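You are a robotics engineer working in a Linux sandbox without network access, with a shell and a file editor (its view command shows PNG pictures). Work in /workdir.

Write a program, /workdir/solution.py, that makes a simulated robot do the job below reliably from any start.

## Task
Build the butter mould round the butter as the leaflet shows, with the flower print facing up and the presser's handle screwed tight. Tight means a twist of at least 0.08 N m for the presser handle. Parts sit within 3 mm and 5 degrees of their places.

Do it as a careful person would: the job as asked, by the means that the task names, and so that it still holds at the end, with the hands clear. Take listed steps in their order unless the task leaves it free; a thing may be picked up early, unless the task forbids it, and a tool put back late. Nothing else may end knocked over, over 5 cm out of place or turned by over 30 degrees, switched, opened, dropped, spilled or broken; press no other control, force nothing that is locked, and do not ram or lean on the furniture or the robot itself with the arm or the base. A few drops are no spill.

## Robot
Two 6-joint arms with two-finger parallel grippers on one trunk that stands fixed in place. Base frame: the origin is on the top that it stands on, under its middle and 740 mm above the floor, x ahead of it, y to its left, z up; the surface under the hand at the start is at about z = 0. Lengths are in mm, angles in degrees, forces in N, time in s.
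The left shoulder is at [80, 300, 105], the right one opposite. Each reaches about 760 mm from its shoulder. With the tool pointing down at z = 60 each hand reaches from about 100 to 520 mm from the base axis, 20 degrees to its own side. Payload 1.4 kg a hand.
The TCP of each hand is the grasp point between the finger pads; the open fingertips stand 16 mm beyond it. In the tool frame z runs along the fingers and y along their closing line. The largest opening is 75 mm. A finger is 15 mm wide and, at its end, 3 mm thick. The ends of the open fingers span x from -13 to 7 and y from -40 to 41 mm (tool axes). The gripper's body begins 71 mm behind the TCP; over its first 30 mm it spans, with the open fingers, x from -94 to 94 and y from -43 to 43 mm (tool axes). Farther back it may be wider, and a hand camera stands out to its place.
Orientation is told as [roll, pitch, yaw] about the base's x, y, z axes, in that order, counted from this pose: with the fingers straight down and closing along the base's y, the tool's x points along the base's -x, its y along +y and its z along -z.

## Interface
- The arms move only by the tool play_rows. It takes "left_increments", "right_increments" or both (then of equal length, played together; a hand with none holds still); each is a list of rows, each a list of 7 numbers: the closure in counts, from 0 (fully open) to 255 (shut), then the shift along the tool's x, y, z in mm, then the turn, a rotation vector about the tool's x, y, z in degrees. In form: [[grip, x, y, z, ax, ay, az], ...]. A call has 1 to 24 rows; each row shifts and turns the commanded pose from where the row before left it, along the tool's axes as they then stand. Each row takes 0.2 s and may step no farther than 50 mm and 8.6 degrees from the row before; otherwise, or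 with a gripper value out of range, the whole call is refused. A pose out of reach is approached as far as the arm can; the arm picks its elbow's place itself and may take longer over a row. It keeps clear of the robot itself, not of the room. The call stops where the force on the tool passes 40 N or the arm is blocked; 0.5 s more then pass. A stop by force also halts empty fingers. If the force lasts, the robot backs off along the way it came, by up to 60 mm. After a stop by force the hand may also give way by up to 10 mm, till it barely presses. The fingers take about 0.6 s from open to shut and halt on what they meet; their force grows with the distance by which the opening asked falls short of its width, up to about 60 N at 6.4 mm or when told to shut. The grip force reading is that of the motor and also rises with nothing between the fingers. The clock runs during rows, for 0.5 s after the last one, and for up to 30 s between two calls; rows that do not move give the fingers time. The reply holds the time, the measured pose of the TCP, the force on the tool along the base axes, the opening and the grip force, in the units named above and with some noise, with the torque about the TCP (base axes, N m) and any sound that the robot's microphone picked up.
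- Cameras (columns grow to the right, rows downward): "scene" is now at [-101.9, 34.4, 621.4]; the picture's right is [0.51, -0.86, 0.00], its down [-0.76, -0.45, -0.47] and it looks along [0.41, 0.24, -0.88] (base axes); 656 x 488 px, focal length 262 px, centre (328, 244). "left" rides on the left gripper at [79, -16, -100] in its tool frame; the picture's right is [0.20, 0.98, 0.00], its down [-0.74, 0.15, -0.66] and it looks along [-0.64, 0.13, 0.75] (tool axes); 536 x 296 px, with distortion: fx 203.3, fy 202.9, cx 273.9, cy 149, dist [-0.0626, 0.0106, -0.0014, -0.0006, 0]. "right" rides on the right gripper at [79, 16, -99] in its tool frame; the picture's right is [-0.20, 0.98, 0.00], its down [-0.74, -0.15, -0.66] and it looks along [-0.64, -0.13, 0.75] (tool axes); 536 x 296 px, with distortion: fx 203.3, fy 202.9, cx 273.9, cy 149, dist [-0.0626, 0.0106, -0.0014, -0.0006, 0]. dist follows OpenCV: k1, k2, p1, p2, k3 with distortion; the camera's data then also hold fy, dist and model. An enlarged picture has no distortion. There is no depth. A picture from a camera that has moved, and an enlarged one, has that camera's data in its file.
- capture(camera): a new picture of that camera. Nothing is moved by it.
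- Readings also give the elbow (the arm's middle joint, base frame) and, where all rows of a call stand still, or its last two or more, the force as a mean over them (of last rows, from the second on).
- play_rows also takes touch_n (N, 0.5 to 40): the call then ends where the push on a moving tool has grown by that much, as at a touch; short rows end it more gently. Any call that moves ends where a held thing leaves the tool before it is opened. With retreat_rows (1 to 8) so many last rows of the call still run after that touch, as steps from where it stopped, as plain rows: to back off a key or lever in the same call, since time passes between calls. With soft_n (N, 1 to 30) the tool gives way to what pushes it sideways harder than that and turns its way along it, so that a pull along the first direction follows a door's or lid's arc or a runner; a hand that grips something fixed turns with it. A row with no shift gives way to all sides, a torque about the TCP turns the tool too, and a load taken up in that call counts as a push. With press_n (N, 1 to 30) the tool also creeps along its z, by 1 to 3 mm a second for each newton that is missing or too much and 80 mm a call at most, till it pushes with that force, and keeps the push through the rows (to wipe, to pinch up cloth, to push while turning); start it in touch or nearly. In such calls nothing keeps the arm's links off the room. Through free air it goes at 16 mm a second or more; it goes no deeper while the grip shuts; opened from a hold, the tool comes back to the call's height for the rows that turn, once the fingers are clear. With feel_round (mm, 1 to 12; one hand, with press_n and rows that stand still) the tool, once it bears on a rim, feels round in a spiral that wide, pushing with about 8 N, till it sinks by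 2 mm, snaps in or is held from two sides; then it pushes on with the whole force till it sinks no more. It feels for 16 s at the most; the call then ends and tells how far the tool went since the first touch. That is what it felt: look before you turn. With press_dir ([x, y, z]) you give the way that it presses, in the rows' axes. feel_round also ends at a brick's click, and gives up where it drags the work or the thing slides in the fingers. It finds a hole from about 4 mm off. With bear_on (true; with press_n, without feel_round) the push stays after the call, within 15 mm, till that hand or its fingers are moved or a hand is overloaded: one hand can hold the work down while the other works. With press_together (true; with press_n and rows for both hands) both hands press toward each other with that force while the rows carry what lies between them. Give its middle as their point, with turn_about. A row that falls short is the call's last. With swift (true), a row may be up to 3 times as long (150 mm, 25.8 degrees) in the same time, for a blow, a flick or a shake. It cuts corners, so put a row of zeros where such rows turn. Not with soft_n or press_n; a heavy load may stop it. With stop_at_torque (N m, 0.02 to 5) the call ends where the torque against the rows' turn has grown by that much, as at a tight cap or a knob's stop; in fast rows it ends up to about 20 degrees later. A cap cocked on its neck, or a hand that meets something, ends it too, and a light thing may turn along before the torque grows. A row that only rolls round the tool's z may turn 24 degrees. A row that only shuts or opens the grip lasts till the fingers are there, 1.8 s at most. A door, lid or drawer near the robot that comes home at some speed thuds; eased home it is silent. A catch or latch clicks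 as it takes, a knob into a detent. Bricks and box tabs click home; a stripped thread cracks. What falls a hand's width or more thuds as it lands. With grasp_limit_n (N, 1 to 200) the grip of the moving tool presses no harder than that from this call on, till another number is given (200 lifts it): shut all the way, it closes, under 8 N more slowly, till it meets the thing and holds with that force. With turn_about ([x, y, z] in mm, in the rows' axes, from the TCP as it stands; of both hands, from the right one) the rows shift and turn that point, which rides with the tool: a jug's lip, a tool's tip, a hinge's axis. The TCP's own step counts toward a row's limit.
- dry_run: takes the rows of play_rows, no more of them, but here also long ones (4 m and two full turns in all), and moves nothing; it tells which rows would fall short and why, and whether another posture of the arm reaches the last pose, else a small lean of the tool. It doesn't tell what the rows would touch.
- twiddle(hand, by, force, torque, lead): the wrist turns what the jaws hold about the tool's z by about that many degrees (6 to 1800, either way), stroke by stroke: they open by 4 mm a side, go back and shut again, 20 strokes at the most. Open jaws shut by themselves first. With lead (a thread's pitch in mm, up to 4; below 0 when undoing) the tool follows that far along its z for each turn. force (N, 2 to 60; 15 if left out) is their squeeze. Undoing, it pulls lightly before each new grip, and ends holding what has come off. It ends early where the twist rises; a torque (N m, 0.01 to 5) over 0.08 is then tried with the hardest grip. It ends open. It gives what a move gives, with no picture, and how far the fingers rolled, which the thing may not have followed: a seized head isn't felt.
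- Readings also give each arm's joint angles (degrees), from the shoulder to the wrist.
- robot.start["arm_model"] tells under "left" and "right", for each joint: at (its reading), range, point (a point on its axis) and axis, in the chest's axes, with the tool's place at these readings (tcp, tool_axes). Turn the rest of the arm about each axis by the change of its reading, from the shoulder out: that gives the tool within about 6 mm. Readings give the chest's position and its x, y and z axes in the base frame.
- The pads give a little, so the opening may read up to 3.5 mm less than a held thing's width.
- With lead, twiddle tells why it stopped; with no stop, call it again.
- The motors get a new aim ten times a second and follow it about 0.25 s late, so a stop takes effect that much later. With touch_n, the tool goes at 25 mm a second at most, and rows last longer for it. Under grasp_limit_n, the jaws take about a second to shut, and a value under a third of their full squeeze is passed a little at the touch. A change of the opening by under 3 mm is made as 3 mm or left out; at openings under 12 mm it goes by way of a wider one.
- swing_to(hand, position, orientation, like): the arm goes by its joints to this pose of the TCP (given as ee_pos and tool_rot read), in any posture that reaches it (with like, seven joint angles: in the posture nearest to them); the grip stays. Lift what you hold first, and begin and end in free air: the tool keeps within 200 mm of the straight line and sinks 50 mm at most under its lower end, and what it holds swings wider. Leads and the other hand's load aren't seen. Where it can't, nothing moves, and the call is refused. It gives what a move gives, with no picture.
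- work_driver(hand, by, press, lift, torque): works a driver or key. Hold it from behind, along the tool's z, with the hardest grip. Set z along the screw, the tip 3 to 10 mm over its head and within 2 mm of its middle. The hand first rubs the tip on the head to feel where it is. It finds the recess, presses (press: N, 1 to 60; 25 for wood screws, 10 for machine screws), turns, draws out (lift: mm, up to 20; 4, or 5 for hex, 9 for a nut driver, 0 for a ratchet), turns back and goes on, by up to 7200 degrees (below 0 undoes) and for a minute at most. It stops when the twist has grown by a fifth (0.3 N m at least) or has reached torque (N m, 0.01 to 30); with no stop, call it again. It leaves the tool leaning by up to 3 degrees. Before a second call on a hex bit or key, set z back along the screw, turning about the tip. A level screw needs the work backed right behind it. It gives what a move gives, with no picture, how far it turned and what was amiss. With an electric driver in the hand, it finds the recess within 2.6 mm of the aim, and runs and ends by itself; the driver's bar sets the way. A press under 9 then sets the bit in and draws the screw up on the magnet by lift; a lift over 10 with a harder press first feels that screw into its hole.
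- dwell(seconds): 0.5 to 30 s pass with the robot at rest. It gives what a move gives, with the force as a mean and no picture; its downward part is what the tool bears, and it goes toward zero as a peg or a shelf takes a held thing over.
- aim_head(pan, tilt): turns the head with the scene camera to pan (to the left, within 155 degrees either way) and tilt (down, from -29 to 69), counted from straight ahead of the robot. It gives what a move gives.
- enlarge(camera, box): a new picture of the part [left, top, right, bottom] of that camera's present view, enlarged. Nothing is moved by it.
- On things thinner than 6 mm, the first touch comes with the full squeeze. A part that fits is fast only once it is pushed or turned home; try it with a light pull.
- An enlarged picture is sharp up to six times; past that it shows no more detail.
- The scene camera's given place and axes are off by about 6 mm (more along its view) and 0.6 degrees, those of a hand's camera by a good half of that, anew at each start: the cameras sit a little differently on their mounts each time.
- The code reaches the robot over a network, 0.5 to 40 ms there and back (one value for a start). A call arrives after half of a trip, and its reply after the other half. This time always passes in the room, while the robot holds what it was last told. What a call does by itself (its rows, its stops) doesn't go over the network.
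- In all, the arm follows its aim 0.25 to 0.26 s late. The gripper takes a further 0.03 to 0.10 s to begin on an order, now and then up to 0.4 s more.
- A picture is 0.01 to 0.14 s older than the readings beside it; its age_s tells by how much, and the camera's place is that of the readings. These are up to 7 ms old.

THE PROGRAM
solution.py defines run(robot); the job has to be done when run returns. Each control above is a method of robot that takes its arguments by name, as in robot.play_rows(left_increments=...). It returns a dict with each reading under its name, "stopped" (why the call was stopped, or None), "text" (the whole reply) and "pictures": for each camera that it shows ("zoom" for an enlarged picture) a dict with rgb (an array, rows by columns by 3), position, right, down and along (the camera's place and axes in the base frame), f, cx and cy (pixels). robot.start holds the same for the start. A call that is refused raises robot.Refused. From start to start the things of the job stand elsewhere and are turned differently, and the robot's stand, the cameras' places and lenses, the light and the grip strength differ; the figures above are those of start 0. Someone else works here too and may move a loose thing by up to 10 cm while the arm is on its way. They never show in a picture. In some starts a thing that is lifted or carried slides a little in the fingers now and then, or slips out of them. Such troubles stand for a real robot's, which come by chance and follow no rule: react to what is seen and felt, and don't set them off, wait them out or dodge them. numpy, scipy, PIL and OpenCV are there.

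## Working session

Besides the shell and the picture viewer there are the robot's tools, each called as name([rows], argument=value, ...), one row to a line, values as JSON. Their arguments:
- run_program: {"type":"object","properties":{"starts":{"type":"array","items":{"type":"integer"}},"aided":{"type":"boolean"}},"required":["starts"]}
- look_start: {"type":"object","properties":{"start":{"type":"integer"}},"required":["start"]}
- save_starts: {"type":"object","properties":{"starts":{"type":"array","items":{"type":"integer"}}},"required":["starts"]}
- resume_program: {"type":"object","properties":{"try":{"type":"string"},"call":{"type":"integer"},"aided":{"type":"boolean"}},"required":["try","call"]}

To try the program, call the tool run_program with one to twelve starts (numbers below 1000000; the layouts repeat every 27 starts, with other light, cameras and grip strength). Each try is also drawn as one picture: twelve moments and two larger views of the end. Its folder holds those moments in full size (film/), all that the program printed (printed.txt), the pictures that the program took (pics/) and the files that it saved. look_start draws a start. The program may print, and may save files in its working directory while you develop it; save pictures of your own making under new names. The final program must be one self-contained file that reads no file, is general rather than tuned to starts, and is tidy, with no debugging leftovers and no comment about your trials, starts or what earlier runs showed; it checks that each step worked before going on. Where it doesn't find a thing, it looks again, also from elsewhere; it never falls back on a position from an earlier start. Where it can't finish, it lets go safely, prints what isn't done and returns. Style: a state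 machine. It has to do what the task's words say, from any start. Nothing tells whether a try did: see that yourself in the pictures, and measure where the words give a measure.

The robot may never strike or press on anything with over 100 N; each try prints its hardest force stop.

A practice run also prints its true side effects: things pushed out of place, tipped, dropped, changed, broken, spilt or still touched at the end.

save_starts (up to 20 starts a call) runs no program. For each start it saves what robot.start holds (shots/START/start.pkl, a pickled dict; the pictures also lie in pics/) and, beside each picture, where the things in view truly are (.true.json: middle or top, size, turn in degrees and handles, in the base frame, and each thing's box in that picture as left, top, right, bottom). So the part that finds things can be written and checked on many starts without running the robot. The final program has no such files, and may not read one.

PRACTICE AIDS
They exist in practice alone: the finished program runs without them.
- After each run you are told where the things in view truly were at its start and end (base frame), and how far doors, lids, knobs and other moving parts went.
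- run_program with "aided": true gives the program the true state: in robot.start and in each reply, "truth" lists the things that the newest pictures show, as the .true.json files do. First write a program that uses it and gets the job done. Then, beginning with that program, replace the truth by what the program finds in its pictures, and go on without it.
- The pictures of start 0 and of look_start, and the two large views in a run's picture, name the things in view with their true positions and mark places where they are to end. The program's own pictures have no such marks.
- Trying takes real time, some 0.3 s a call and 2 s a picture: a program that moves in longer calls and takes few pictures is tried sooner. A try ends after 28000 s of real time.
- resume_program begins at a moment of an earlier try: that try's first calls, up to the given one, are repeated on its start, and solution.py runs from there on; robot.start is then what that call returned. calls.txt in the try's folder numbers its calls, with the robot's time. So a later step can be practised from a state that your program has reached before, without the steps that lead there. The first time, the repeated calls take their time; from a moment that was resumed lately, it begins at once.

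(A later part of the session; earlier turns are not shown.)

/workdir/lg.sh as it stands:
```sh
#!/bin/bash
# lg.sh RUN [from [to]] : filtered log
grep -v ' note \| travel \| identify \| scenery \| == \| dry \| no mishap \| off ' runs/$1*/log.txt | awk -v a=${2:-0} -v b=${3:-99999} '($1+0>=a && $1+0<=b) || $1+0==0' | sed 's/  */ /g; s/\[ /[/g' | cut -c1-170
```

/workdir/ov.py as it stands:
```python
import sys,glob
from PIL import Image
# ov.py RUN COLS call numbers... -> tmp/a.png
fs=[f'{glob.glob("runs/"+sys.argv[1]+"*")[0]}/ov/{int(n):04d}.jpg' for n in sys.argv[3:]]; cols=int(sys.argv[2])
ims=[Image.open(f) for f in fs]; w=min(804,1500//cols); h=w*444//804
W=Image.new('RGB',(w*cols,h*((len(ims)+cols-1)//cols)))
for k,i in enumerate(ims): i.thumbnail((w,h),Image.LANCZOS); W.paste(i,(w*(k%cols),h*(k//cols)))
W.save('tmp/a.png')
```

```bash
cd /workdir && cat src/plan.py
```

```text
# ---------------------------------------------------------------- planning grips and paths

Grip = namedtuple("Grip", "T width depth drop cost")
Node = namedtuple("Node", "goal T entry skew")
Leg = namedtuple("Leg", "name side grip spin goal place cost")
SPINS = {"side": [0], "handle": range(0, 360, 15)}
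# The heights over its place at which a part has to find its way into, or on to, something.
GATES = {"plate": [7], "butter": [-1.5], "side": [8], "end": [68], "yoke": [30, 8], "presser": [8], "handle": [14]}
# The height of the line about which a part may be tipped on its way in, and by how many degrees at each height.
SKEW_IN = {"yoke": (22, [0, 8, 20], [6, 12, 22]), "end": (0, [30, 55, 68], [0, 3, 7])}
SKEW_OUT = {"yoke": (36, [0], [25]), "butter": (24, [0, 30], [10, 20]), "plate": (6, [0, 10], [4, 12]),
            "presser": (8, [0, 10], [4, 12]), "side": (70, [0], [5]), "end": (62, [0], [5])}
CLEAR = 8.0


def pinch(kind, width, depth, drop=0.0, xs=(0,), yaws=(0,), cost=0.0):
    """Grips from above, at many leans about the closing line, with the fingertips this deep below the top."""
    grips = []
    for lean in range(-45, 66, 5):
        a = np.radians(lean)
        low = max(z * np.cos(a) + u * np.sin(a) for u, z in ((6.5, 6), (-6, 6), (-25, -20)))
        grips += [Grip(shift(x, 0, BULK[kind][2] - depth + low) @ turn("z", yaw) @ turn("y", 180 - lean) @ shift(z=-10),
                       width, depth, drop, cost + (lean / 45) ** 2) for x in xs for yaw in yaws]
    return grips


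GRIPS = {
    "plate": pinch("plate", 50, 9.5) + pinch("plate", 50, 9.5, xs=(-42, -21, 21, 42), cost=1.0),
    "butter": pinch("butter", 47, 32) + pinch("butter", 47, 32, xs=(-18, 18), cost=3.0),
    "side": pinch("side", 12, 10.5, 4.5, yaws=(0, 180), cost=0.5) + pinch("side", 12, 20, 1, (-75, 75), (0, 180))
    + pinch("side", 12, 24, 1, (-88, 88), (0, 180), 1.5),
    "end": pinch("end", 11.4, 11, 5) + pinch("end", 58, 12, 14, yaws=(90,), cost=1.5),
    "yoke": pinch("yoke", 14, 12, 1) + pinch("yoke", 14, 12, 3, (-40, 40), cost=1.0),
    "presser": pinch("presser", 50, 10, 5) + pinch("presser", 50, 10, 5, (-42, -21, 21, 42), cost=1.0),
    "handle": [Grip(shift(z=35) @ turn("y", 180 - lean) @ shift(z=-6), 36, 26, 0, (lean / 120) ** 2) for lean in range(-130, 131, 5)],
}


def hand_balls(side, opening):
    """Balls (x, y, z, radius) that fill the hand, in the tool's axes; the first are the points of the fingers' ends."""
    half, eye = opening / 2, -17 if side == "left" else 17
    tips = [(x, s * (half + y), z, 0) for z, back, thick in ((16, -6, 2.75), (7, -12.7, 4.3), (-9.8, -25.3, 7.3))
            for x in (back, back / 2 + 3, 6.5) for y in (0, thick) for s in (-1, 1)]
    bones = [(x, s * (half + y), z, r) for z, back, y, r in ((-25, -33, 7.5, 9), (-45, -52, 13, 14))
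             for x in np.linspace(back, -2, 4) for s in (-1, 1)]
    body = [(x, y, -71, 21) for x in (-78, -44, -10) for y in (-max(half + 12, 28), 0, max(half + 12, 28))]
    rest = [(-44, 0, z, 38) for z in (-110, -150, -190)] + [(87, eye, -107, 25), (55, eye, -112, 18), (20, 0, -112, 18)]
    return np.array(tips + bones + body + rest, float)


TIPS = 36
UNDERSIDE = np.array([(-78, 0, -71, 21), (-44, 0, -110, 38), (87, 0, -107, 25), (-33, 0, -25, 9)], float)
ARM_BALLS = [np.array(b, float) for b in ([(0, 0, 264, 55), (0, 0, 190, 45)], [(-20, 0, z, 50) for z in (50, 120, 190, 252)],
                                          [(0, 0, 35, 42), (-30, 0, 74, 40), (-65, 0, 74, 40)])]


def skin(kind):
    """Balls that cover a carried thing."""
    x, y, z, r = BULK[kind]
    points = grid(np.linspace(-x, x, int(x / 8) + 1), np.linspace(-y, y, int(y / 12) + 1 + (y > 0)), [r, z / 2, z - r])
    return np.c_[points, np.full(len(points), r)]


class Room:
    """Everything that an arm has to keep clear of, as boxes with rounded outlines."""

    def __init__(self, world, leaving=()):
        self.world = world
        solids = [(world.pose(n), BULK[kind_of(n)]) for n in world.things()
                  if n not in leaving and kind_of(n) != "leaflet" and world.parent[n] not in MOUNT]
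        solids += [(shift(*at[:2]), (0, 0, 150, 52)) for at in MOUNT.values()]
        solids += [(np.eye(4), (0, 0, 60, 50)), (turn("y", -10), (0, 0, 700, 42))]
        if "leaflet" in world.value:
            solids.append((world.pose("leaflet") @ shift(y=96) @ turn("x", 27) @ shift(y=-40), (215, 50, 305, 0)))
        if "presser" in world.things() and "presser" not in leaving and world.parent["presser"] not in MOUNT:
            solids.append((world.pose("presser"), (0, 0, 29, 6)))
        self.frames = np.array([inv(T) for T, _ in solids], np.float32)
        self.sizes = np.array([size for _, size in solids], np.float32)

    def gaps(self, centres):
        """From each point to the nearest thing or the table."""
        points = centres.reshape(-1, 3).astype(np.float32)
        p = points @ np.swapaxes(self.frames[:, :3, :3], 1, 2) + self.frames[:, None, :3, 3]
        x, y, z, r = self.sizes.T[..., None]
        u, v = np.abs(p[..., 0]) - x, np.abs(p[..., 1]) - y
        aside = np.hypot(np.maximum(u, 0), np.maximum(v, 0)) + np.minimum(np.maximum(u, v), 0) - r
        above = np.abs(p[..., 2] - z / 2) - z / 2
        gap = np.hypot(np.maximum(aside, 0), np.maximum(above, 0)) + np.minimum(np.maximum(aside, above), 0)
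        return np.minimum(gap.min(0), points[:, 2]).reshape(centres.shape[:-1])

    def clearance(self, side, qs, balls):
        """For sets of joint readings: the gap of each of these balls in the tool's axes, and last that of the arm."""
        *links, _ = frames(side, qs + self.world.value[side + " joints"])
        tool = self.world.tool_at(side, qs)
        centres = apply(tool, balls[:, :3])
        own = (centres - links[0][..., None, :3, 3]) @ links[0][..., :3, :3]
        own[..., 2] -= np.clip(own[..., 2], 0, UPPER)
        gaps = np.minimum(self.gaps(centres), np.linalg.norm(own, axis=-1) - 35) - balls[:, 3]
        arm = np.concatenate([self.gaps(apply(T, b[:, :3])) - b[:, 3] for T, b in zip(links, ARM_BALLS)], -1)
        return np.concatenate([gaps, arm.min(-1, keepdims=True)], -1)


def strain(q):
    """The cost of a posture: nothing in the midst of the joints' ranges, without bound near their ends."""
    room = leeway(q, 6)
    return np.where(room > 1.5, np.minimum(8 / np.maximum(room, 1), 8) ** 1.5 * 0.5, np.inf)


def above(world, side, T, height):
    """Joint readings that hold the tool this much higher, leaning outward as far as the wrist needs it."""
    outward = flat(*T[:2, 3], np.degrees(np.arctan2(*(T[:3, 3] - MOUNT[side])[1::-1])), T[2, 3])
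    qs = world.joints_for(side, shift(z=height) @ outward @ turn("y", -np.arange(0, 70, 3.0)) @ inv(outward) @ T)
    return qs[np.argmax(np.minimum(leeway(qs), 4.0))]


def entering(world, side, skew, T, hold, height):
    """Joint readings, and their cost, that hold a part this much above the pose T, tipped as far as reach asks and fit allows."""
    pivot, heights, limits = skew or (0, [0], [0])
    skews = np.linspace(-1, 1, 21 if skew else 1) * np.interp(height, heights, limits)
    qs = world.joints_for(side, shift(z=height) @ T @ shift(z=pivot) @ turn("x", skews) @ shift(z=-pivot) @ hold)
    costs = strain(qs) + np.abs(skews) / 3
    best = costs.argmin() if np.isfinite(costs.min()) else leeway(qs).argmax()
    return qs[best], costs[best]


def find_path(world, side, start, end, balls):
    """Joint stops that lead from start to end clear of everything, by way of raised or folded postures if need be."""
    room = Room(world)
    ends = room.clearance(side, np.array([start, end]), balls).min(0)

    def detours(q):
        T = world.tool_at(side, q)
        raised = [above(world, side, T, h) for h in (25, 60, 130)]
        return [[], raised[:1], raised[:2], raised, raised[:2] + [folded(q)]]

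    known = {}

    def cost(a, b):
        key = (*a, *b)
        if key not in known:
            qs = between(a, b, 2.5)
            gaps = room.clearance(side, qs, balls)
            steps = np.linalg.norm(np.diff(world.tool_at(side, qs)[:, :3, 3], axis=0), axis=1)
            tight = np.clip(1 - gaps.min(1) / 35, 0, 2) ** 2
            barred = (gaps < np.minimum(CLEAR, ends - 1.0)).any() or leeway(qs[1:]).min() < min(1, leeway(start), leeway(end)) - 1
            known[key] = steps.sum() + np.abs(b - a).max() * 3 + 12 * steps @ (tight[1:] + tight[:-1]) + 1e5 * barred
        return known[key]

    arrivals = detours(end)
    paths = [[start, *out, *back[::-1], end] for out in detours(start) for back in arrivals]
    price, path = min(((sum(map(cost, p, p[1:])), p) for p in paths), key=lambda pair: pair[0])
    return path[1:] if price < 1e5 else None


def about(axis, degrees):
    return shift(*axis) @ turn("z", degrees) @ shift(*-axis)


def screw_sweep(world, side, tools, axis):
    """How many degrees the tool can be turned clockwise round an upright axis."""
    fine = leeway(world.joints_for(side, about(axis, -np.arange(0, 141, 10)) @ tools[..., None, :, :])) > 3
    return 10 * np.cumprod(fine, -1).sum(-1) - 10


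def entry_of(world, name):
    """How far a part has to be lifted to come free."""
    return {"rack": 14, "base": GATES[kind_of(name)][0], "presser": 14}.get(world.parent[name], 4)


class Router:
    """Finds the cheapest way to bring a part to a goal: in one grip, or by setting it down to grip it anew."""

    def __init__(self, world, name, goals, allowed, held=None):
        self.world, self.name, self.kind, self.goals, self.allowed = world, name, kind_of(name), goals, allowed
        self.grips = GRIPS[self.kind] + ([held] if held else [])
        self.spins = turn("z", np.array(SPINS.get(self.kind, [0, 180]), float))
        self.room = Room(world, [name])
        self.nodes = [Node(None, world.pose(name), entry_of(world, name), SKEW_OUT.get(self.kind))]
        self.nodes += [Node(goal, T, GATES[self.kind][0], SKEW_IN.get(self.kind)) for goal, T in goals.items()]
        self.costs = self.reach(self.nodes)
        self.checked = set()
        if held:
            start = 0, 0, list(MOUNT).index(world.parent[name]), len(self.grips) - 1
            self.costs[0] = np.inf
            self.costs[start] = 0
            self.checked.add(start)

    def lifts(self, entry):
        return np.array([max(entry + CLEAR, g.depth + g.drop + 5) for g in self.grips])

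    def reach(self, nodes):
        """Costs by the arms' reach alone, for each node, spin, arm and grip."""
        costs = np.full((len(nodes), len(self.spins), 2, len(self.grips)), np.inf)
        holds = np.array([g.T for g in self.grips])
        tools = np.array([node.T for node in nodes])[:, None, None] @ self.spins[:, None] @ holds
        rise = np.array([self.lifts(node.entry) for node in nodes])[:, None] + np.zeros(tools.shape[:3])
        lowest = (tools[..., 2, :3] @ UNDERSIDE[:, :3].T - UNDERSIDE[:, 3]).min(-1) + tools[..., 2, 3]
        level = (np.abs(tools[..., 2, 1]) < 0.3) & (lowest > 0)
        for s, side in enumerate(MOUNT):
            near = level & (np.linalg.norm(tools[..., :2, 3] - MOUNT[side][:2], axis=-1) < 680)
            lifted = tools[near]
            lifted[:, 2, 3] += rise[near]
            costs[:, :, s][near] = np.maximum(*(strain(self.world.joints_for(side, T)) for T in (tools[near], lifted)))
            for n, (goal, T, entry, skew) in enumerate(nodes):
                for k, g in np.argwhere(near[n] & (costs[n, :, s] > 0.5)) if skew else []:
                    costs[n, k, s, g] = max(entering(self.world, side, skew, T @ self.spins[k], holds[g], h)[1] for h in (0, rise[n, k, g]))
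                if goal == "handle":
                    onward = screw_sweep(self.world, side, shift(z=entry) @ tools[n], T[:3, 3])
                    costs[n, :, s] += np.where(onward >= 40, 3 - np.minimum(onward, 120) / 40 + 30 * (1 + tools[n, ..., 2, 2]), np.inf)
            costs[:, :, s] += 8 * tools[..., 2, 1] ** 2 + np.array([g.cost for g in self.grips]) / 2
        return costs

    def check(self, n, k, s, g):
        """Add the cost of coming close to other things."""
        (goal, T, entry, skew), grip, side = self.nodes[n], self.grips[g], list(MOUNT)[s]
        heights = np.linspace(grip.drop if goal else 0, self.lifts(entry)[g], 3)
        qs = np.array([entering(self.world, side, skew, T @ self.spins[k], grip.T, h)[0] for h in heights])
        gaps = self.room.clearance(side, qs, hand_balls(side, min(grip.width + (6 if goal else 18), 75))).min(0)
        tips, rest = gaps[:TIPS].min(), gaps[TIPS:].min()
        barred = tips < 0.7 or rest < -6 or not self.allowed(side, qs)
        self.costs[n, k, s, g] += np.inf if barred else 2 * max(0, 1 - rest / 15) ** 2 + max(0, -rest)
        self.checked.add((n, k, s, g))

    def add_rests(self, free):
        """Offer places on the table where the part may be set down."""
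        places = grid(np.arange(120, 560, 45), np.arange(-630, 631, 45), [0])
        x, y, _, r = BULK[self.kind]
        ring = np.c_[circle(0, 0, max(x + r, 40) + 20, 12), np.zeros(12)]
        rests = [(np.eye(4), [0]), (LYING, range(0, 360, 45))] if self.kind == "handle" else \
            [(np.eye(4), range(0, 360 if self.kind == "side" else 180, 30))]
        nodes, crowding = [], []
        for rest, yaws in rests:
            for T in (flat(*p[:2], yaw) for p in places for yaw in yaws):
                outline = apply(T, grid(np.linspace(-x - r - 15, x + r + 15, 9), [-y - r - 25, 0, y + r + 25], [0]))
                gap = self.room.gaps(outline + 22 * UP).min()
                if gap > 15 and free(outline):
                    nodes.append(Node(None, T @ rest, 4, None))
                    crowding.append(1 - min(self.room.gaps(apply(T, ring) + 60 * UP).min() / 60, 1))
        if nodes:
            self.nodes += nodes
            self.costs = np.r_[self.costs, self.reach(nodes) + 0.5 * np.array(crowding)[:, None, None, None]]

    def route(self, busy, most):
        """The first leg of the best route of at most so many legs."""
        first_rest = 1 + len(self.goals)
        for _ in range(400):
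            costs = self.costs.min(1).reshape(len(self.nodes), -1)
            left = np.where(np.arange(len(self.nodes)) < first_rest, 0.0, np.inf)
            left[0], stages = np.inf, []
            for _ in range(most):
                carry = (costs + left[:, None]).min(0)
                stages.append(((costs + left[:, None]).argmin(0), (costs + carry).argmin(1)))
                left[first_rest:] = (costs + carry).min(1)[first_rest:] + 3.0
            total = costs[0] + carry + np.repeat([0 if side == busy else 0.4 for side in MOUNT], len(self.grips))
            if not np.isfinite(total.min()):
                return None
            steps, n, hold = [], 0, total.argmin()
            for stage in range(most - 1, -1, -1):
                s, g = divmod(hold, len(self.grips))
                steps += [(m, self.costs[m, :, s, g].argmin(), s, g) for m in (n, stages[stage][0][hold])]
                n = steps[-1][0]
                if n < first_rest:
                    break
                hold = stages[stage - 1][1][n]
            unchecked = [step for step in steps if step not in self.checked]
            if not unchecked:
                (_, k, s, g), (n, j, _, _) = steps[:2]
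                goal, T = self.nodes[n][:2]
                self.legs = len(steps) // 2
                place = T @ self.spins[j] @ inv(self.spins[k])
                return Leg(self.name, list(MOUNT)[s], self.grips[g], self.spins[k], goal, place, total.min())
            for step in unchecked:
                self.check(*step)
        return None


def choose_leg(world, names, goals, busy, free, allowed, held=None):
    """The next move for any of these like parts toward any of these goals."""
    routers = [Router(world, name, goals, allowed, held) for name in names]
    legs = [leg for leg in (router.route(busy, 1) for router in routers) if leg]
    if not legs or min(leg.cost for leg in legs) > 6:
        for router in routers:
            router.add_rests(free)
        legs += [leg for leg in (router.route(busy, 3) for router in routers) if leg]
    return min(legs, key=lambda leg: leg.cost, default=None)
```

```bash
cd /workdir && for x in "40 238 291" "46 223 263" "48 266 308" "49 218 262"; do set -- $x; echo "# $1"; ./lg.sh 029_start$1 $2 $3 | grep -v ' fk \|allowed' | grep 'LEG\|pushed\|watch \[\|butter' | tail -5; done; ./lg.sh 029_start41 545 570 | grep -v ' fk '
```

```text
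# 40
 270 275 watch [1.2 -0.74 69.85 -0.3 -0.32 -0.09] in hand [-0.53 -0.05 -2.89 0.08 -0.94 -0.41]
 274 277 watch [0.41 -0.7 68.89 -0.27 -0.09 -0.14] in hand [-0.59 -0.04 -2.92 0.07 -0.98 -0.42]
 275 281 pushed [-0.4 0.14 61.95 -0.11 0.1 -0.04] [3.0, -0.9, 1.4]
 279 283 watch [-0.54 0.66 7.55 0.31 -0.05 0.08] in hand [-0.79 -0.05 -2.83 0.07 -0.93 -0.44]
 282 288 TRUTH butter(444,-188,64 y-4 t0) side(438,-220,58 y176 t0) end(380,-184,62 y-4 t1)
# 46
 246 255 watch [-0.23 -0.22 72.06 0.08 -0.12 -0.36] in hand [-0.51 -0.11 -0.34 -0.45 0.28 0.29]
 247 258 pushed [-0.11 -0.32 61.7 -0.23 0.15 0.13] [1.4, -0.8, 1.1]
 251 260 watch [0.06 -0.12 3.33 -0.33 0.11 0.1 ] in hand [-0.6 -0.12 -0.2 -0.45 0.32 0.3 ]
 254 265 TRUTH plate(293,56,34 y-96 t0) butter(293,53,64 y84 t0) end(300,117,62 y85 t0)
 263 270 LEG end 1 left end B lean 25.00 [-4.23 0. 74.25] 0.75 [287.82 -5.75 27.87]
# 48
 291 299 watch [0.37 -0.39 68.15 -0.17 -0.22 -0.06] in hand [-3.5 -0.06 -2.09 0.2 -0.42 -0.48]
 292 302 pushed [-0.07 0.24 63.26 0.08 0.12 0.04] [1.2, 4.2, 0.4]
 296 304 watch [-0.36 -0.03 5.25 -0.18 0.27 0.14] in hand [-3.52 -0.06 -2.11 0.19 -0.36 -0.48]
 299 310 TRUTH butter(327,19,64 y119 t0) end(297,76,62 y-61 t0)
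 308 318 LEG yoke 1 left yoke A lean 20.00 [-3.42 0. 47.26] 1.06 [281.54 96.16 66.04]
# 49
 245 265 watch [-0.27 0.33 70.41 0.17 0.03 0.04] in hand [-0.14 0.19 -0.25 0.13 -0.68 0.09]
 246 268 pushed [-0.76 0.55 60.18 0.29 0.13 -0.03] [3.4, 0.4, 1.2]
 250 270 watch [-0.28 -0.16 4.53 0.09 -0.35 -0.02] in hand [-0.17 0.2 -0.16 0.15 -0.7 0.09]
 253 275 TRUTH plate(401,23,34 y156 t0) butter(403,21,64 y155 t0) end(344,47,62 y157 t0)
 262 280 LEG end 2 right end B lean 45.00 [-7.07 0. 72.91] 1.51 [463.82 0.82 27.92]
 545 593 TRUTH presser(437,-196,110 y81 t1)
 546 594 TRUTH presser(439,-196,116 y82 t1)
 549 594 ERR watch presser [0.4 0.74 0.5 ] tilt 0.97 1
 549 594 watch [-1.09 1.73 14. 0.84 0.35 0.13] in hand [1.43 0.11 3.36 0.1 0.26 -0.18]
 550 598 TRUTH presser(437,-196,114 y81 t0)
 553 598 ERR watch presser [0.01 0.71 0.32] tilt 0.49 0
 553 598 watch [-0.39 -0.46 11.82 0. 0.42 0.08] in hand [1.37 0.13 3.51 0.11 0.12 -0.18]
 554 602 TRUTH presser(437,-197,103 y81 t1)
 554 602 pushed [-0.58 -0.89 0.89 -0.44 -0.17 0.29] [1.4, 0.0, 1.1]
 557 602 ERR watch presser [0.38 1.13 0.54] tilt 0.31 1
 557 602 watch [0.35 -0.81 1.04 -0.34 -0.06 0.13] in hand [1.4 0.13 3.45 0.1 0. -0.19]
 558 606 TRUTH yoke(426,-279,87 y82 t0) presser(437,-197,103 y81 t0)
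 559 607 TRUTH butter(438,-194,64 y81 t0) side(470,-201,58 y-98 t1) yoke(450,-114,87 y82 t0)
 560 608 TRUTH butter(440,-195,64 y82 t0) side(405,-192,58 y81 t1) end(429,-257,62 y-99 t0) yoke(425,-279,87 y81 t0) side(469,-201,58 y-99 t0) end(447,-137,62 y-99 t0) yo
 561 609 TRUTH butter(440,-195,64 y81 t0) side(406,-192,58 y81 t0) yoke(426,-279,87 y81 t0) yoke(451,-114,87 y81 t0) presser(438,-197,103 y81 t0)
 565 610 ERR check presser [0.46 0.39 -0.31] tilt 0.10 0
 569 616 MISHAP end 2 [0.49 0.52 0.52] [-0.03 -0.09 -0.02 -0.04 -0.46 -0.42]
 569 616 MISHAP yoke 2 [0.52 0.53 0.52] [1.56 0.15 -0.57 0.27 -0.09 0.02]
 569 616 ERR check presser [0.21 0.2 -0.21] tilt 0.10 0
 569 616 CHECK presser True [0.36 0.95 0.29 -0.05 0.02 -0.01]
 570 616 allowed right [-48.06 -1.37 140.83 -9.34 -7.1 6.99] True
```

```bash
cd /workdir; for s in 39 40 41 42 43 45 46 47 48 49; do echo -n "$s "; grep -B40 'CHECK butter' runs/029_start$s/log.txt | grep 'CHECK butter\|ERR check' | tail -2 | sed 's/  */ /g; s/\[ /[/g' | tr '\n' ' '; n=$(grep 'CHECK butter' runs/029_start$s/log.txt | awk '{print $1}'); ./lg.sh 029_start$s $((n-14)) $n | grep 'watch \[' | tail -1 | cut -d']' -f1; done; ./lg.sh 029_start42 700 800 | grep -v 'MISHAP\|ERR\|review' | cut -c1-150 | tail -32
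```

```text
39  139 130 ERR check butter [-0.54 0.29 0.33] tilt 0.09 0  139 130 CHECK butter True [1.45 0.57 0.33 0.07 -0.03 0.18]  129 122 watch [0.26 -0.26 1.13 0.12 -0.16 0.06
40  124 118 ERR check butter [-0.23 0.62 0.06] tilt 0.05 0  124 118 CHECK butter True [-0.17 -0.32 0.06 0.14 0.02 0.01]  114 111 watch [-0.2 -0.67 2.93 -0.2 0.26 0.07
41  116 113 ERR check butter [0.01 -0.8 0.06] tilt 0.19 0  116 113 CHECK butter True [-0.12 0.16 0.06 -0.08 -0.04 -0.27]  106 106 watch [-0.17 0.52 2.03 -0.05 0.06 -0.06
42  109 118 ERR check butter [-0.05 0.39 0.08] tilt 0.47 0  109 118 CHECK butter True [1.88 0.54 0.08 0.38 0.01 0.93]  99 111 watch [-0.04 -0.1 3.76 -0.22 -0.32 0.34
43  113 112 ERR check butter [0.38 -0.4 0.39] tilt 0.28 0  113 112 CHECK butter True [0.43 -0.32 0.39 0.21 -0.11 -0.95]  103 104 watch [0.12 -0.56 1.5 0.08 -0.05 0.12
45  117 118 ERR check butter [0.14 -0.48 0.01] tilt 0.31 0  117 118 CHECK butter True [-1.22 -0.31 0.01 0.28 -0.02 -0.05]  107 111 watch [-0.57 -0.14 0.97 -0.17 0.23 0.21
46  120 133 ERR check butter [0.4 -0.39 0.07] tilt 0.05 0  120 133 CHECK butter True [0.42 -0.42 0.07 -0.07 -0.04 -0.72]  110 126 watch [-0.37 -0.13 2.73 -0.1 -0.07 0.05
47  134 134 ERR check butter [-0.83 -0.19 -0.08] tilt 0.45 0  134 134 CHECK butter True [-0.07 0.79 -0.08 0.42 0. -0.26]  124 127 watch [-0.57 0.2 1.64 0.06 0.39 -0.06
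48  115 112 ERR check butter [-0.26 0.24 0.07] tilt 0.14 0  115 112 CHECK butter True [-0.64 1.57 0.07 -0.06 -0.01 0.28]  105 105 watch [-0.53 -0.25 1.89 -0.07 0.29 0.14
49  129 143 ERR check butter [-0.26 -0.33 0.13] tilt 0.14 0  129 143 CHECK butter True [-0.24 -0.29 0.13 0.09 -0.04 -0.84]  119 136 watch [0.88 0.15 1.75 0.06 0.06 0.04
 744 850 regrip 1.21 lean 0.00 88.89 [np.float64(0.020000000000000004), np.float64(0.03)] [1.88 -0.83 85.17 0.03 0.19 -0.87]
 746 854 TRUTH side(275,-45,58 y-23 t1) yoke(339,-107,87 y-23 t0) presser(261,-73,103 y-24 t0) handle(261,-73,131 y65 t0)
 747 855 TRUTH handle(261,-73,131 y46 t0)
 748 857 TRUTH presser(261,-72,103 y-23 t0) handle(261,-72,131 y26 t0)
 749 858 TRUTH side(275,-44,58 y-23 t1) end(206,-51,62 y-23 t0) yoke(339,-106,87 y-23 t0) presser(262,-73,103 y-24 t0) handle(261,-73,131 y6 t0)
 749 858 stroke 2.11 60 [0.05, 0.05, 0.03] [-2.0, -0.8, 0.7] 14.60
 751 860 TRUTH handle(262,-73,131 y6 t0)
 754 862 regrip 1.40 lean 0.00 -30.73 [np.float64(0.03), np.float64(-0.009999999999999995)] [1.9 -1.44 85.18 -0.05 0.04 -1.23]
 757 867 TRUTH presser(262,-73,103 y-25 t0) handle(262,-73,131 y-3 t0)
 758 868 TRUTH end(205,-51,62 y-23 t0) handle(262,-73,131 y-8 t0)
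 759 868 TRUTH side(275,-45,58 y-23 t1) presser(262,-74,103 y-25 t0) handle(262,-74,131 y-13 t0)
 759 868 stroke 1.62 20 [0.06, 0.07, 0.09] [-0.6, -0.8, 0.3] 14.50
 760 869 TRUTH side(275,-44,58 y-23 t1) presser(262,-73,103 y-25 t0) handle(262,-73,131 y-13 t0)
 761 870 TRUTH handle(262,-73,130 y-13 t0)
 764 875 regrip 0.23 lean 0.00 110.08 [np.float64(-0.009999999999999995), np.float64(0.03)] [1.78 -0.33 85.02 0. 0.15 -1.65]
 766 879 TRUTH side(275,-44,58 y-23 t2) end(206,-50,62 y-23 t0) yoke(187,-41,87 y157 t0) presser(263,-72,103 y-23 t0) handle(263,-72,131 y-11 t0)
 767 882 TRUTH side(275,-45,58 y-23 t0) yoke(186,-43,87 y157 t0) side(250,-105,58 y157 t1) yoke(339,-108,87 y-23 t0) presser(261,-74,103 y-24 t1) hand
 768 884 TRUTH yoke(187,-43,87 y157 t0) presser(261,-74,104 y-25 t1) handle(261,-74,131 y-105 t1)
 769 886 TRUTH side(276,-44,58 y-23 t1) yoke(187,-41,87 y157 t0) side(250,-104,58 y157 t0) yoke(339,-107,87 y-23 t0) presser(262,-73,103 y-25 t1) hand
 769 886 stroke -0.92 140 [0.04, 0.2, 0.33] [1.7, 1.0, 0.3] 12.70
 770 887 TRUTH handle(261,-73,131 y-107 t1)
 771 888 TRUTH side(275,-45,58 y-23 t1) yoke(187,-42,87 y157 t0) presser(262,-74,103 y-25 t0) handle(262,-74,130 y-107 t0)
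 775 894 regrip -0.13 lean 0.00 137.18 [np.float64(0.03), np.float64(0.27)] [1.69 -0.25 85.17 0.03 0.14 -1.65]
 777 898 TRUTH side(275,-45,58 y-23 t0) yoke(339,-108,87 y-23 t0) presser(261,-75,103 y-23 t0) handle(261,-75,130 y-105 t0)
 778 901 TRUTH side(250,-105,58 y157 t1) presser(262,-75,103 y-25 t0) handle(262,-75,130 y-107 t0)
 779 903 TRUTH end(319,-99,62 y-23 t0) presser(269,-67,112 y-43 t25) handle(262,-75,136 y-125 t25)
 780 906 TRUTH side(276,-44,58 y-23 t1) yoke(187,-41,87 y157 t0) side(250,-104,58 y157 t0) yoke(339,-106,87 y-23 t0) presser(267,-66,120 y-51 t41) han
 780 906 stroke -0.49 140 [0.24, 0.19, 0.24] [0.0, 0.0, 3.5] 11.70
 781 906 TRUTH side(275,-45,58 y-23 t1) yoke(187,-42,87 y157 t0) side(250,-104,58 y157 t1) yoke(339,-107,87 y-23 t0) presser(266,-67,120 y-51 t41)
 782 907 TRUTH side(275,-45,58 y-23 t0) yoke(187,-41,87 y157 t0) side(250,-104,58 y157 t0) end(319,-99,62 y-23 t1) presser(270,-63,109 y-38 t12) handl
 787 916 TRUTH presser(270,-64,109 y-38 t12) handle(267,-69,135 y-121 t12)
 798 927 SETBACK no handle is in sight
```

```bash
cd /workdir; f(){ echo "# $1"; grep -v ' note \| travel \| identify \| == \| dry \| no mishap \| fk \|allowed\|ERR\|review' runs/029_start$1/log.txt | awk -v a=$2 -v b=$3 '($1+0>=a && $1+0<=b)' | sed 's/  */ /g; s/\[ /[/g' | grep "$4" | cut -c1-160; }; f 41 285 300 'TRUTH\|off side\|LEG\|MISHAP side'; f 42 300 331 'TRUTH.*side\|off side\|LEG\|MISHAP side'; f 43 232 246 'TRUTH.*side\|off side\|LEG\|MISHAP side';  f 47 320 381 'TRUTH.*side\|off side\|LEG\|MISHAP side'
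```

```text
# 41
 290 286 TRUTH side(474,-202,58 y-98 t8) end(446,-136,62 y-98 t0)
 295 288 MISHAP side 2 [0.36 0.5 0.5 ] [0.03 0.28 0.28 -7.93 -0.13 -0.05]
 299 292 off side 1 [-0.27 -0.12 0.13 0.43 -0.09 -0.09]
 299 292 off side 2 [0.46 5.66 -0.06 -7.45 -0.17 -0.11]
 299 292 LEG side 2 right side B lean 30.00 [-70. -0. 73.11] 1.13 [468.6 -202.97 19.86]
# 42
 302 312 TRUTH side(276,-46,58 y-23 t0) end(318,-97,132 y-23 t0)
 321 329 TRUTH side(278,-41,58 y-23 t8) end(319,-98,62 y-23 t0)
 326 331 MISHAP side 1 [0.13 0.64 0.64] [-0.06 0.03 0.72 -7.89 0.03 0.01]
 330 336 off side 2 [0.41 -0.04 0.2 0.17 0.01 0.16]
 330 336 off side 1 [0.09 5.06 0.39 -7.89 0.04 0.05]
 330 336 LEG side 1 left side B lean 20.00 [71.58 0. 73.26] 0.95 [281.43 -49.51 19.99]
# 43
 236 228 TRUTH butter(295,129,64 y153 t0) side(310,157,58 y-26 t0) side(278,94,58 y154 t11) end(350,101,62 y-27 t0)
 241 230 MISHAP side 2 [0.13 0.6 0.6 ] [-0.23 -0.53 0.6 -11.08 0.05 -0.05]
 245 234 off side 2 [0.18 6.44 -0.05 -11.16 0.09 0.02]
 245 234 off side 1 [-0.03 0.14 0.11 0.12 -0.02 0. ]
 245 234 LEG side 2 left side A lean 15.00 [-72.41 -0. 73.14] 0.61 [282.77 102.05 19.93]
# 47
 334 333 off side 2 [0.47 -0.32 0. -0.03 0. 0.21]
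 334 333 off side 1 [0.25 0.07 0.01 -0.03 0.11 -0.18]
 335 333 LEG end 1 right end B lean 25.00 [-4.23 0. 74.25] 0.47 [447.8 -262.08 27.79]
 365 365 TRUTH butter(424,-210,63 y-65 t0) side(394,-220,58 y114 t0) end(449,-263,68 y-67 t0)
 371 370 TRUTH side(458,-191,58 y-66 t11) end(449,-263,62 y-66 t0)
 376 372 MISHAP side 1 [0.15 0.56 0.56] [-0.09 0.15 0.88 -10.37 0.05 0.26]
 380 377 off side 2 [0.46 -0.32 0.02 0.09 0.01 0.2 ]
 380 377 off side 1 [0.25 7.01 0.21 -10.48 0.14 0.12]
 380 377 LEG side 1 left side B lean 55.00 [-8.19 0. 80. ] 2.79 [451.31 -193.17 19.81]
```

```bash
cd /workdir && cat > f.sh <<'E'
#!/bin/bash
# f.sh RUN from to PATTERN [width]
echo "# $1"; grep -v ' travel \| == \| dry ' runs/$1/log.txt | awk -v a=$2 -v b=$3 '($1+0>=a && $1+0<=b)' | sed 's/  */ /g; s/\[ /[/g; s/np.float64//g' | grep "$4" | cut -c1-${5:-150}
E
chmod +x f.sh; P='TRUTH.*side\|LEG\|CHECK\|pushed\|grasp\|SETB'; ./f.sh 029_start43 246 326 "$P" 110; ./f.sh 029_start47 381 460 "$P" 110;  ./f.sh 029_start42 331 370 "$P" 110
```

```text
# 029_start43
 253 241 TRUTH side(278,95,58 y154 t11)
 254 243 TRUTH base(295,129,18 y153 t0) butter(295,129,64 y152 t0) side(310,157,58 y-27 t0) side(278,94,58 y15
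 254 243 grasp [0.68 1.06 -0.16 -0.22 0.24 0.15] 11.70 52.40
 258 248 TRUTH side(311,161,58 y-27 t6) side(281,99,64 y153 t0) end(353,106,64 y-26 t6)
 262 252 TRUTH side(281,100,64 y153 t1) end(352,106,64 y-26 t6)
 266 255 pushed [-0.59 -0.36 5.07 0.01 0.68 -0.44] [-0.6, -1.8, 5.0]
 267 259 TRUTH side(312,161,58 y-27 t7) side(281,99,60 y153 t0) end(353,106,65 y-26 t7)
 271 259 TRUTH side(281,100,60 y153 t0)
 275 264 TRUTH side(281,99,60 y153 t0) end(353,107,65 y-26 t7)
 276 265 TRUTH side(313,163,58 y-27 t11) side(281,99,58 y153 t2) end(352,106,64 y-26 t6)
 277 266 TRUTH side(281,99,58 y153 t1)
 278 268 TRUTH side(281,100,58 y153 t0) end(351,102,62 y-26 t0)
 285 273 CHECK side 2 True [-0.52 0.15 0.02 -0. 0.05 -0.09]
 287 273 LEG side 1 left side B lean 5.00 [-75.87 0. 72.51] 0.54 [311.38 159.08 19.94]
 296 283 grasp [0.59 0.24 0.56 -0.03 -0.27 -0.15] 11.70 52.10
 300 288 TRUTH side(309,158,62 y-27 t1) end(350,102,62 y-27 t0)
 304 291 TRUTH side(310,158,58 y-27 t0)
 305 292 TRUTH side(309,158,58 y-27 t0)
 306 293 TRUTH side(310,158,58 y-27 t0)
 310 295 pushed [-1.06 0.19 -0.19 0.15 0.09 -0.03] [-0.3, 0.8, 4.1]
 316 300 TRUTH side(309,158,58 y-27 t0)
 325 306 CHECK side 1 True [-0.48 0.26 0.05 -0.14 -0.02 -0.04]
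 326 306 LEG end 2 left end A lean 15.00 [-2.59 0. 74.14] 1.85 [242.39 158.18 28.04]
# 029_start47
 382 386 LEG side 1 left side B lean 55.00 [-8.19 0. 80. ] 2.39 [451.31 -193.17 19.81]
 393 405 TRUTH side(458,-192,58 y-66 t10)
 393 405 grasp [3.88 1.24 2.31 0.04 0.5 -0.31] 11.10 54.90
 397 412 TRUTH side(453,-193,58 y-66 t1)
 405 420 TRUTH side(452,-193,58 y-66 t0)
 405 420 pushed [-0.98 0.06 0.92 -0.41 0.05 0.1 ] [4.6, -4.9, -2.2]
 411 427 TRUTH butter(421,-211,64 y-65 t0) side(391,-221,58 y115 t5)
 413 429 TRUTH butter(420,-211,64 y-65 t0) side(390,-221,58 y115 t6)
 420 434 CHECK side 1 True [-0.23 0.04 0.06 -0.17 -0.09 -0.15]
 420 434 LEG side 2 right side A lean 10.00 [-73.26 -0. 72.89] 0.96 [392.99 -219.67 19.82]
 423 448 LEG side 2 right side A lean 10.00 [-73.26 -0. 72.89] 0.56 [392.99 -219.67 19.82]
 431 461 TRUTH butter(420,-210,64 y-66 t0) side(390,-221,58 y114 t6) end(448,-262,62 y-66 t1)
 433 463 TRUTH butter(420,-210,64 y-65 t0) side(390,-221,58 y115 t6) end(448,-262,62 y-66 t0)
 433 463 grasp [-0.32 -0.29 1.16 0.4 0.3 0.18] 11.60 55.00
 437 469 TRUTH butter(421,-210,64 y-66 t0) side(453,-193,58 y-66 t1) side(393,-221,60 y114 t0) end(450,-262,63
 445 477 TRUTH side(394,-221,60 y114 t0)
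 445 477 pushed [-0.3 0.15 1.43 -0.14 -0.02 0.03] [-1.0, -1.5, 3.1]
 450 482 TRUTH end(398,-151,62 y-65 t0) side(393,-221,59 y114 t0)
 451 483 TRUTH side(452,-193,58 y-65 t0) side(393,-220,58 y114 t0) end(449,-262,62 y-66 t1)
 460 490 CHECK side 2 True [0.34 0.27 0.01 -0.11 0.04 -0.07]
 460 490 LEG yoke 2 right yoke A lean 25.00 [-4.23 0. 47.25] 0.56 [387.58 -130.44 65.83]
# 029_start42
 332 347 LEG side 1 left side B lean 20.00 [71.58 0. 73.26] 0.55 [281.43 -49.51 19.99]
 333 348 LEG side 1 left side B lean 20.00 [71.58 0. 73.26] 0.55 [281.43 -49.51 19.99]
 343 366 TRUTH side(277,-41,58 y-23 t8) end(320,-98,62 y-23 t0)
 343 366 grasp [0.81 -0.97 -0.14 0.14 0.32 0.19] 11.50 55.50
 347 372 TRUTH side(276,-46,65 y-23 t0) end(207,-52,62 y-23 t0)
 351 374 TRUTH side(276,-45,61 y-23 t0) end(319,-98,62 y-23 t1)
 356 378 TRUTH side(276,-46,61 y-23 t0) end(319,-98,62 y-24 t1)
 356 378 pushed [1. 0.53 2.96 0.07 -0.28 0.12] [-0.2, 0.4, 2.8]
 357 382 TRUTH side(275,-45,61 y-23 t1) end(206,-52,62 y-23 t0) end(319,-98,62 y-23 t1)
 361 387 TRUTH side(276,-45,61 y-23 t1)
 368 393 SETBACK the side 1 does not go in
 369 396 TRUTH side(276,-46,114 y-23 t1) end(207,-51,62 y-24 t0) end(320,-99,62 y-24 t0)
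 369 396 LEG side 1 left side B lean 20.12 [72.89 -0.04 74.28] 0.23 [281.37 -49.52 20. ]
 370 397 TRUTH side(281,-27,98 y-23 t1)
```

```bash
cd /workdir && ./f.sh 029_start38 12 45 'identify plate\|identify presser\|SETB' 110; ./f.sh 029_start40 451 470 'LEG\|note\|identify\|SETB' 130 | head -14; ./f.sh 029_start47 720 733 'end\|SETB' 130 | grep -v TRUTH | tail -14; ./f.sh 029_start43 545 563 'presser\|pushed' 130 | grep -v note | tail -8;  ./f.sh 029_start45 545 578 'TRUTH.*presser\|pushed\|wig\|LEG\|ERR' 130 | tail -14; python3 ov.py 029_start40 2 454 464
```

```text
# 029_start38
 19 28 identify plate [247. -753.] 0.47 0.89 6.47 False
 20 28 identify plate [-89. -116.] 0.30 0.59 4.00 False
 21 28 identify plate [-89. 220.] 0.47 0.43 1.55 False
 22 28 identify plate [254. -781.] 0.24 0.89 3.28 False
 23 28 identify plate [233. -732.] 0.50 0.87 1.36 False
 24 28 identify plate [-103. -494.] 0.08 0.73 3.26 False
 25 28 identify presser [240. -746.] 0.86 0.89 8.23 True
 28 28 SETBACK no plate is in sight
 41 28 identify plate [-82. -88.] 0.26 0.80 3.76 False
 42 28 identify plate [-110. -60.] 0.19 0.52 2.06 False
 43 28 identify plate [-103. -494.] 0.05 1.03 1.90 False
 44 28 identify plate [-82. 248.] 0.46 0.51 5.38 False
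 45 28 identify plate [-82. -53.] 0.28 0.43 2.28 False
# 029_start40
 451 470 note r base 0.91 0.87 33 0.18 [-0.28 0.14 0.05 0.02 0.03 0.03] True
 451 470 note r base 0.95 0.90 67 1.41 [-0.5 0.3 0.25 0.04 0.02 0.06] True
 451 470 note s base 0.83 0.44 76 0.04 [0. 0.02 0.01 -0. 0. 0.03] True
 451 470 note r end 1 0.74 0.74 11 0.01 [0. 0.08 -0.01 0.09 0. -0.08] True
 451 470 note r end 1 0.76 0.79 3 0.07 [-0.06 0.04 0.02 0.12 0.01 -0.12] False
 451 470 note s end 1 0.52 0.50 20 0.03 [-0.07 0.02 0.02 -0.02 0.01 0.01] True
 451 470 note r end 2 0.86 0.91 2 0.64 [0.13 -0.97 1.51 0.81 -0.28 -0.26] False
 451 470 note r end 2 0.81 0.33 20 2.35 [-0.15 0.31 2.02 2.56 -0.18 0.16] True
 451 470 note s end 2 0.83 0.71 31 0.63 [0.17 -0.05 -0.13 0.02 0.26 -0.05] True
 451 470 note r side 1 0.87 0.77 31 0.05 [0. 0.02 0. -0.07 -0. -0.01] True
 451 470 note r side 1 0.70 0.70 54 0.07 [-0.02 0.02 0.01 -0.05 -0.01 0.01] True
 451 470 note s side 1 0.87 0.82 56 0.36 [-0.07 -0.06 -0.01 0.1 0. 0.01] True
 451 470 note r side 2 0.77 0.79 14 0.16 [-0.01 0.04 0.06 -0.12 -0. 0.01] True
 732 787 no mishap end 1 [0.67] [-0.01 -0.02 0.01 0.3 0. 0.01]
 732 787 note r end 2 0.22 0.28 8 0.00 [-0.02 0.01 -0.01 -0. 0.01 0.02] False
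 732 787 note r end 2 0.12 0.16 13 0.01 [-0.03 0.03 -0.04 -0.01 0.02 0.03] False
 732 787 note s end 2 0.76 0.73 27 0.08 [-0.04 0.01 -0. -0.03 0.12 0.1 ] True
 732 787 note r end 2 0.69 0.72 9 0.49 [-0.02 -0.6 1.63 1.4 -0.38 -0.36] True
 732 787 note r end 2 0.81 0.75 16 0.09 [0. -0.03 0.11 0.02 -0.3 -0.3 ] True
 732 787 note s end 2 0.66 0.65 16 0.34 [-0.35 0.39 -1.27 1.19 -0.05 0.16] True
 732 787 note s end 2 0.76 0.72 27 0.02 [-0.05 0.01 0.09 -0.04 0.24 0.35] True
 732 787 note r end 2 0.68 0.44 16 1.70 [1.98 -1.4 2.56 0.15 -0.29 -0.36] True
 732 787 note r end 2 0.81 0.75 7 0.01 [0.07 -0.02 0.01 -0.01 -0.06 -0.08] False
 732 787 MISHAP end 2 [0.47 0.49 0.5 ] [1.95 -1.3 2.59 0.12 -0.04 -0.01]
 732 787 off end 2 [3.21 -2.31 4.36 0.24 1.52 0.16]
 732 787 off end 1 [-0.52 0.51 -0.01 1.13 0.2 -0.02]
 732 787 SETBACK the end is out of reach
# 029_start43
 545 528 TRUTH presser(251,-136,26 y-60 t1)
 548 528 no mishap presser [0.77] [0.15 0.1 -0.06 0.17 -0.36 0.28]
 549 530 TRUTH presser(253,-136,17 y-59 t1)
 550 531 TRUTH presser(254,-136,16 y-60 t1)
 553 534 TRUTH presser(254,-136,15 y-60 t0)
 562 538 CHECK presser True [-0.43 -0.63 0.02 -0.01 0.02 0.24]
 562 538 LEG presser left presser lean 15.00 [-2.59 0. 22.14] 0.66 [296.86 129.5 87.94]
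 561 554 TRUTH presser(259,-223,113 y-86 t0)
 564 554 ERR watch presser [0.17 1.01 0.51] tilt 0.35 0
 565 558 TRUTH yoke(252,-140,87 y-85 t0) side(291,-220,58 y-85 t1) yoke(266,-305,87 y-85 t0) presser(259,-222,109 y-86 t0)
 565 558 pushed [-1.39 1.06 6.9 0.27 0.06 -0.21] [1.2, 0.2, 5.2]
 566 562 TRUTH side(227,-226,58 y95 t1) end(254,-162,62 y-85 t0) side(290,-220,58 y-85 t0) end(264,-284,62 y-85 t0) presser(258,-2
 566 562 wiggled [0.14 -0.63 7.38 0.06 0.16 -0.1 ] [-1.3, -0.8, -0.7]
 569 562 ERR watch presser [0.47 0.95 0.94] tilt 0.28 0
 570 570 TRUTH base(259,-223,18 y-85 t0) butter(259,-220,64 y-85 t0) side(227,-226,58 y95 t0) yoke(253,-140,87 y-85 t0) side(291,-
 570 570 wiggled [0.53 1.65 7.3 0.49 -0.27 0.13] [-2.0, -0.3, 0.3]
 573 570 ERR watch presser [0.02 -0.45 0.7 ] tilt 0.33 1
 574 578 TRUTH side(227,-226,58 y94 t0) end(253,-162,62 y-86 t0) yoke(252,-140,87 y-86 t0) side(291,-220,58 y-86 t1) end(263,-284,
 574 578 wiggled [-2.25 1.7 6.78 0.74 0.32 0.4 ] [-3.8, -2.0, -0.4]
 577 578 ERR watch presser [-0.43 -0.51 0.62] tilt 0.64 1
 578 583 TRUTH yoke(251,-140,87 y-86 t0) side(290,-220,58 y-86 t0) yoke(264,-305,87 y-86 t0) presser(261,-220,161 y-85 t0)
```

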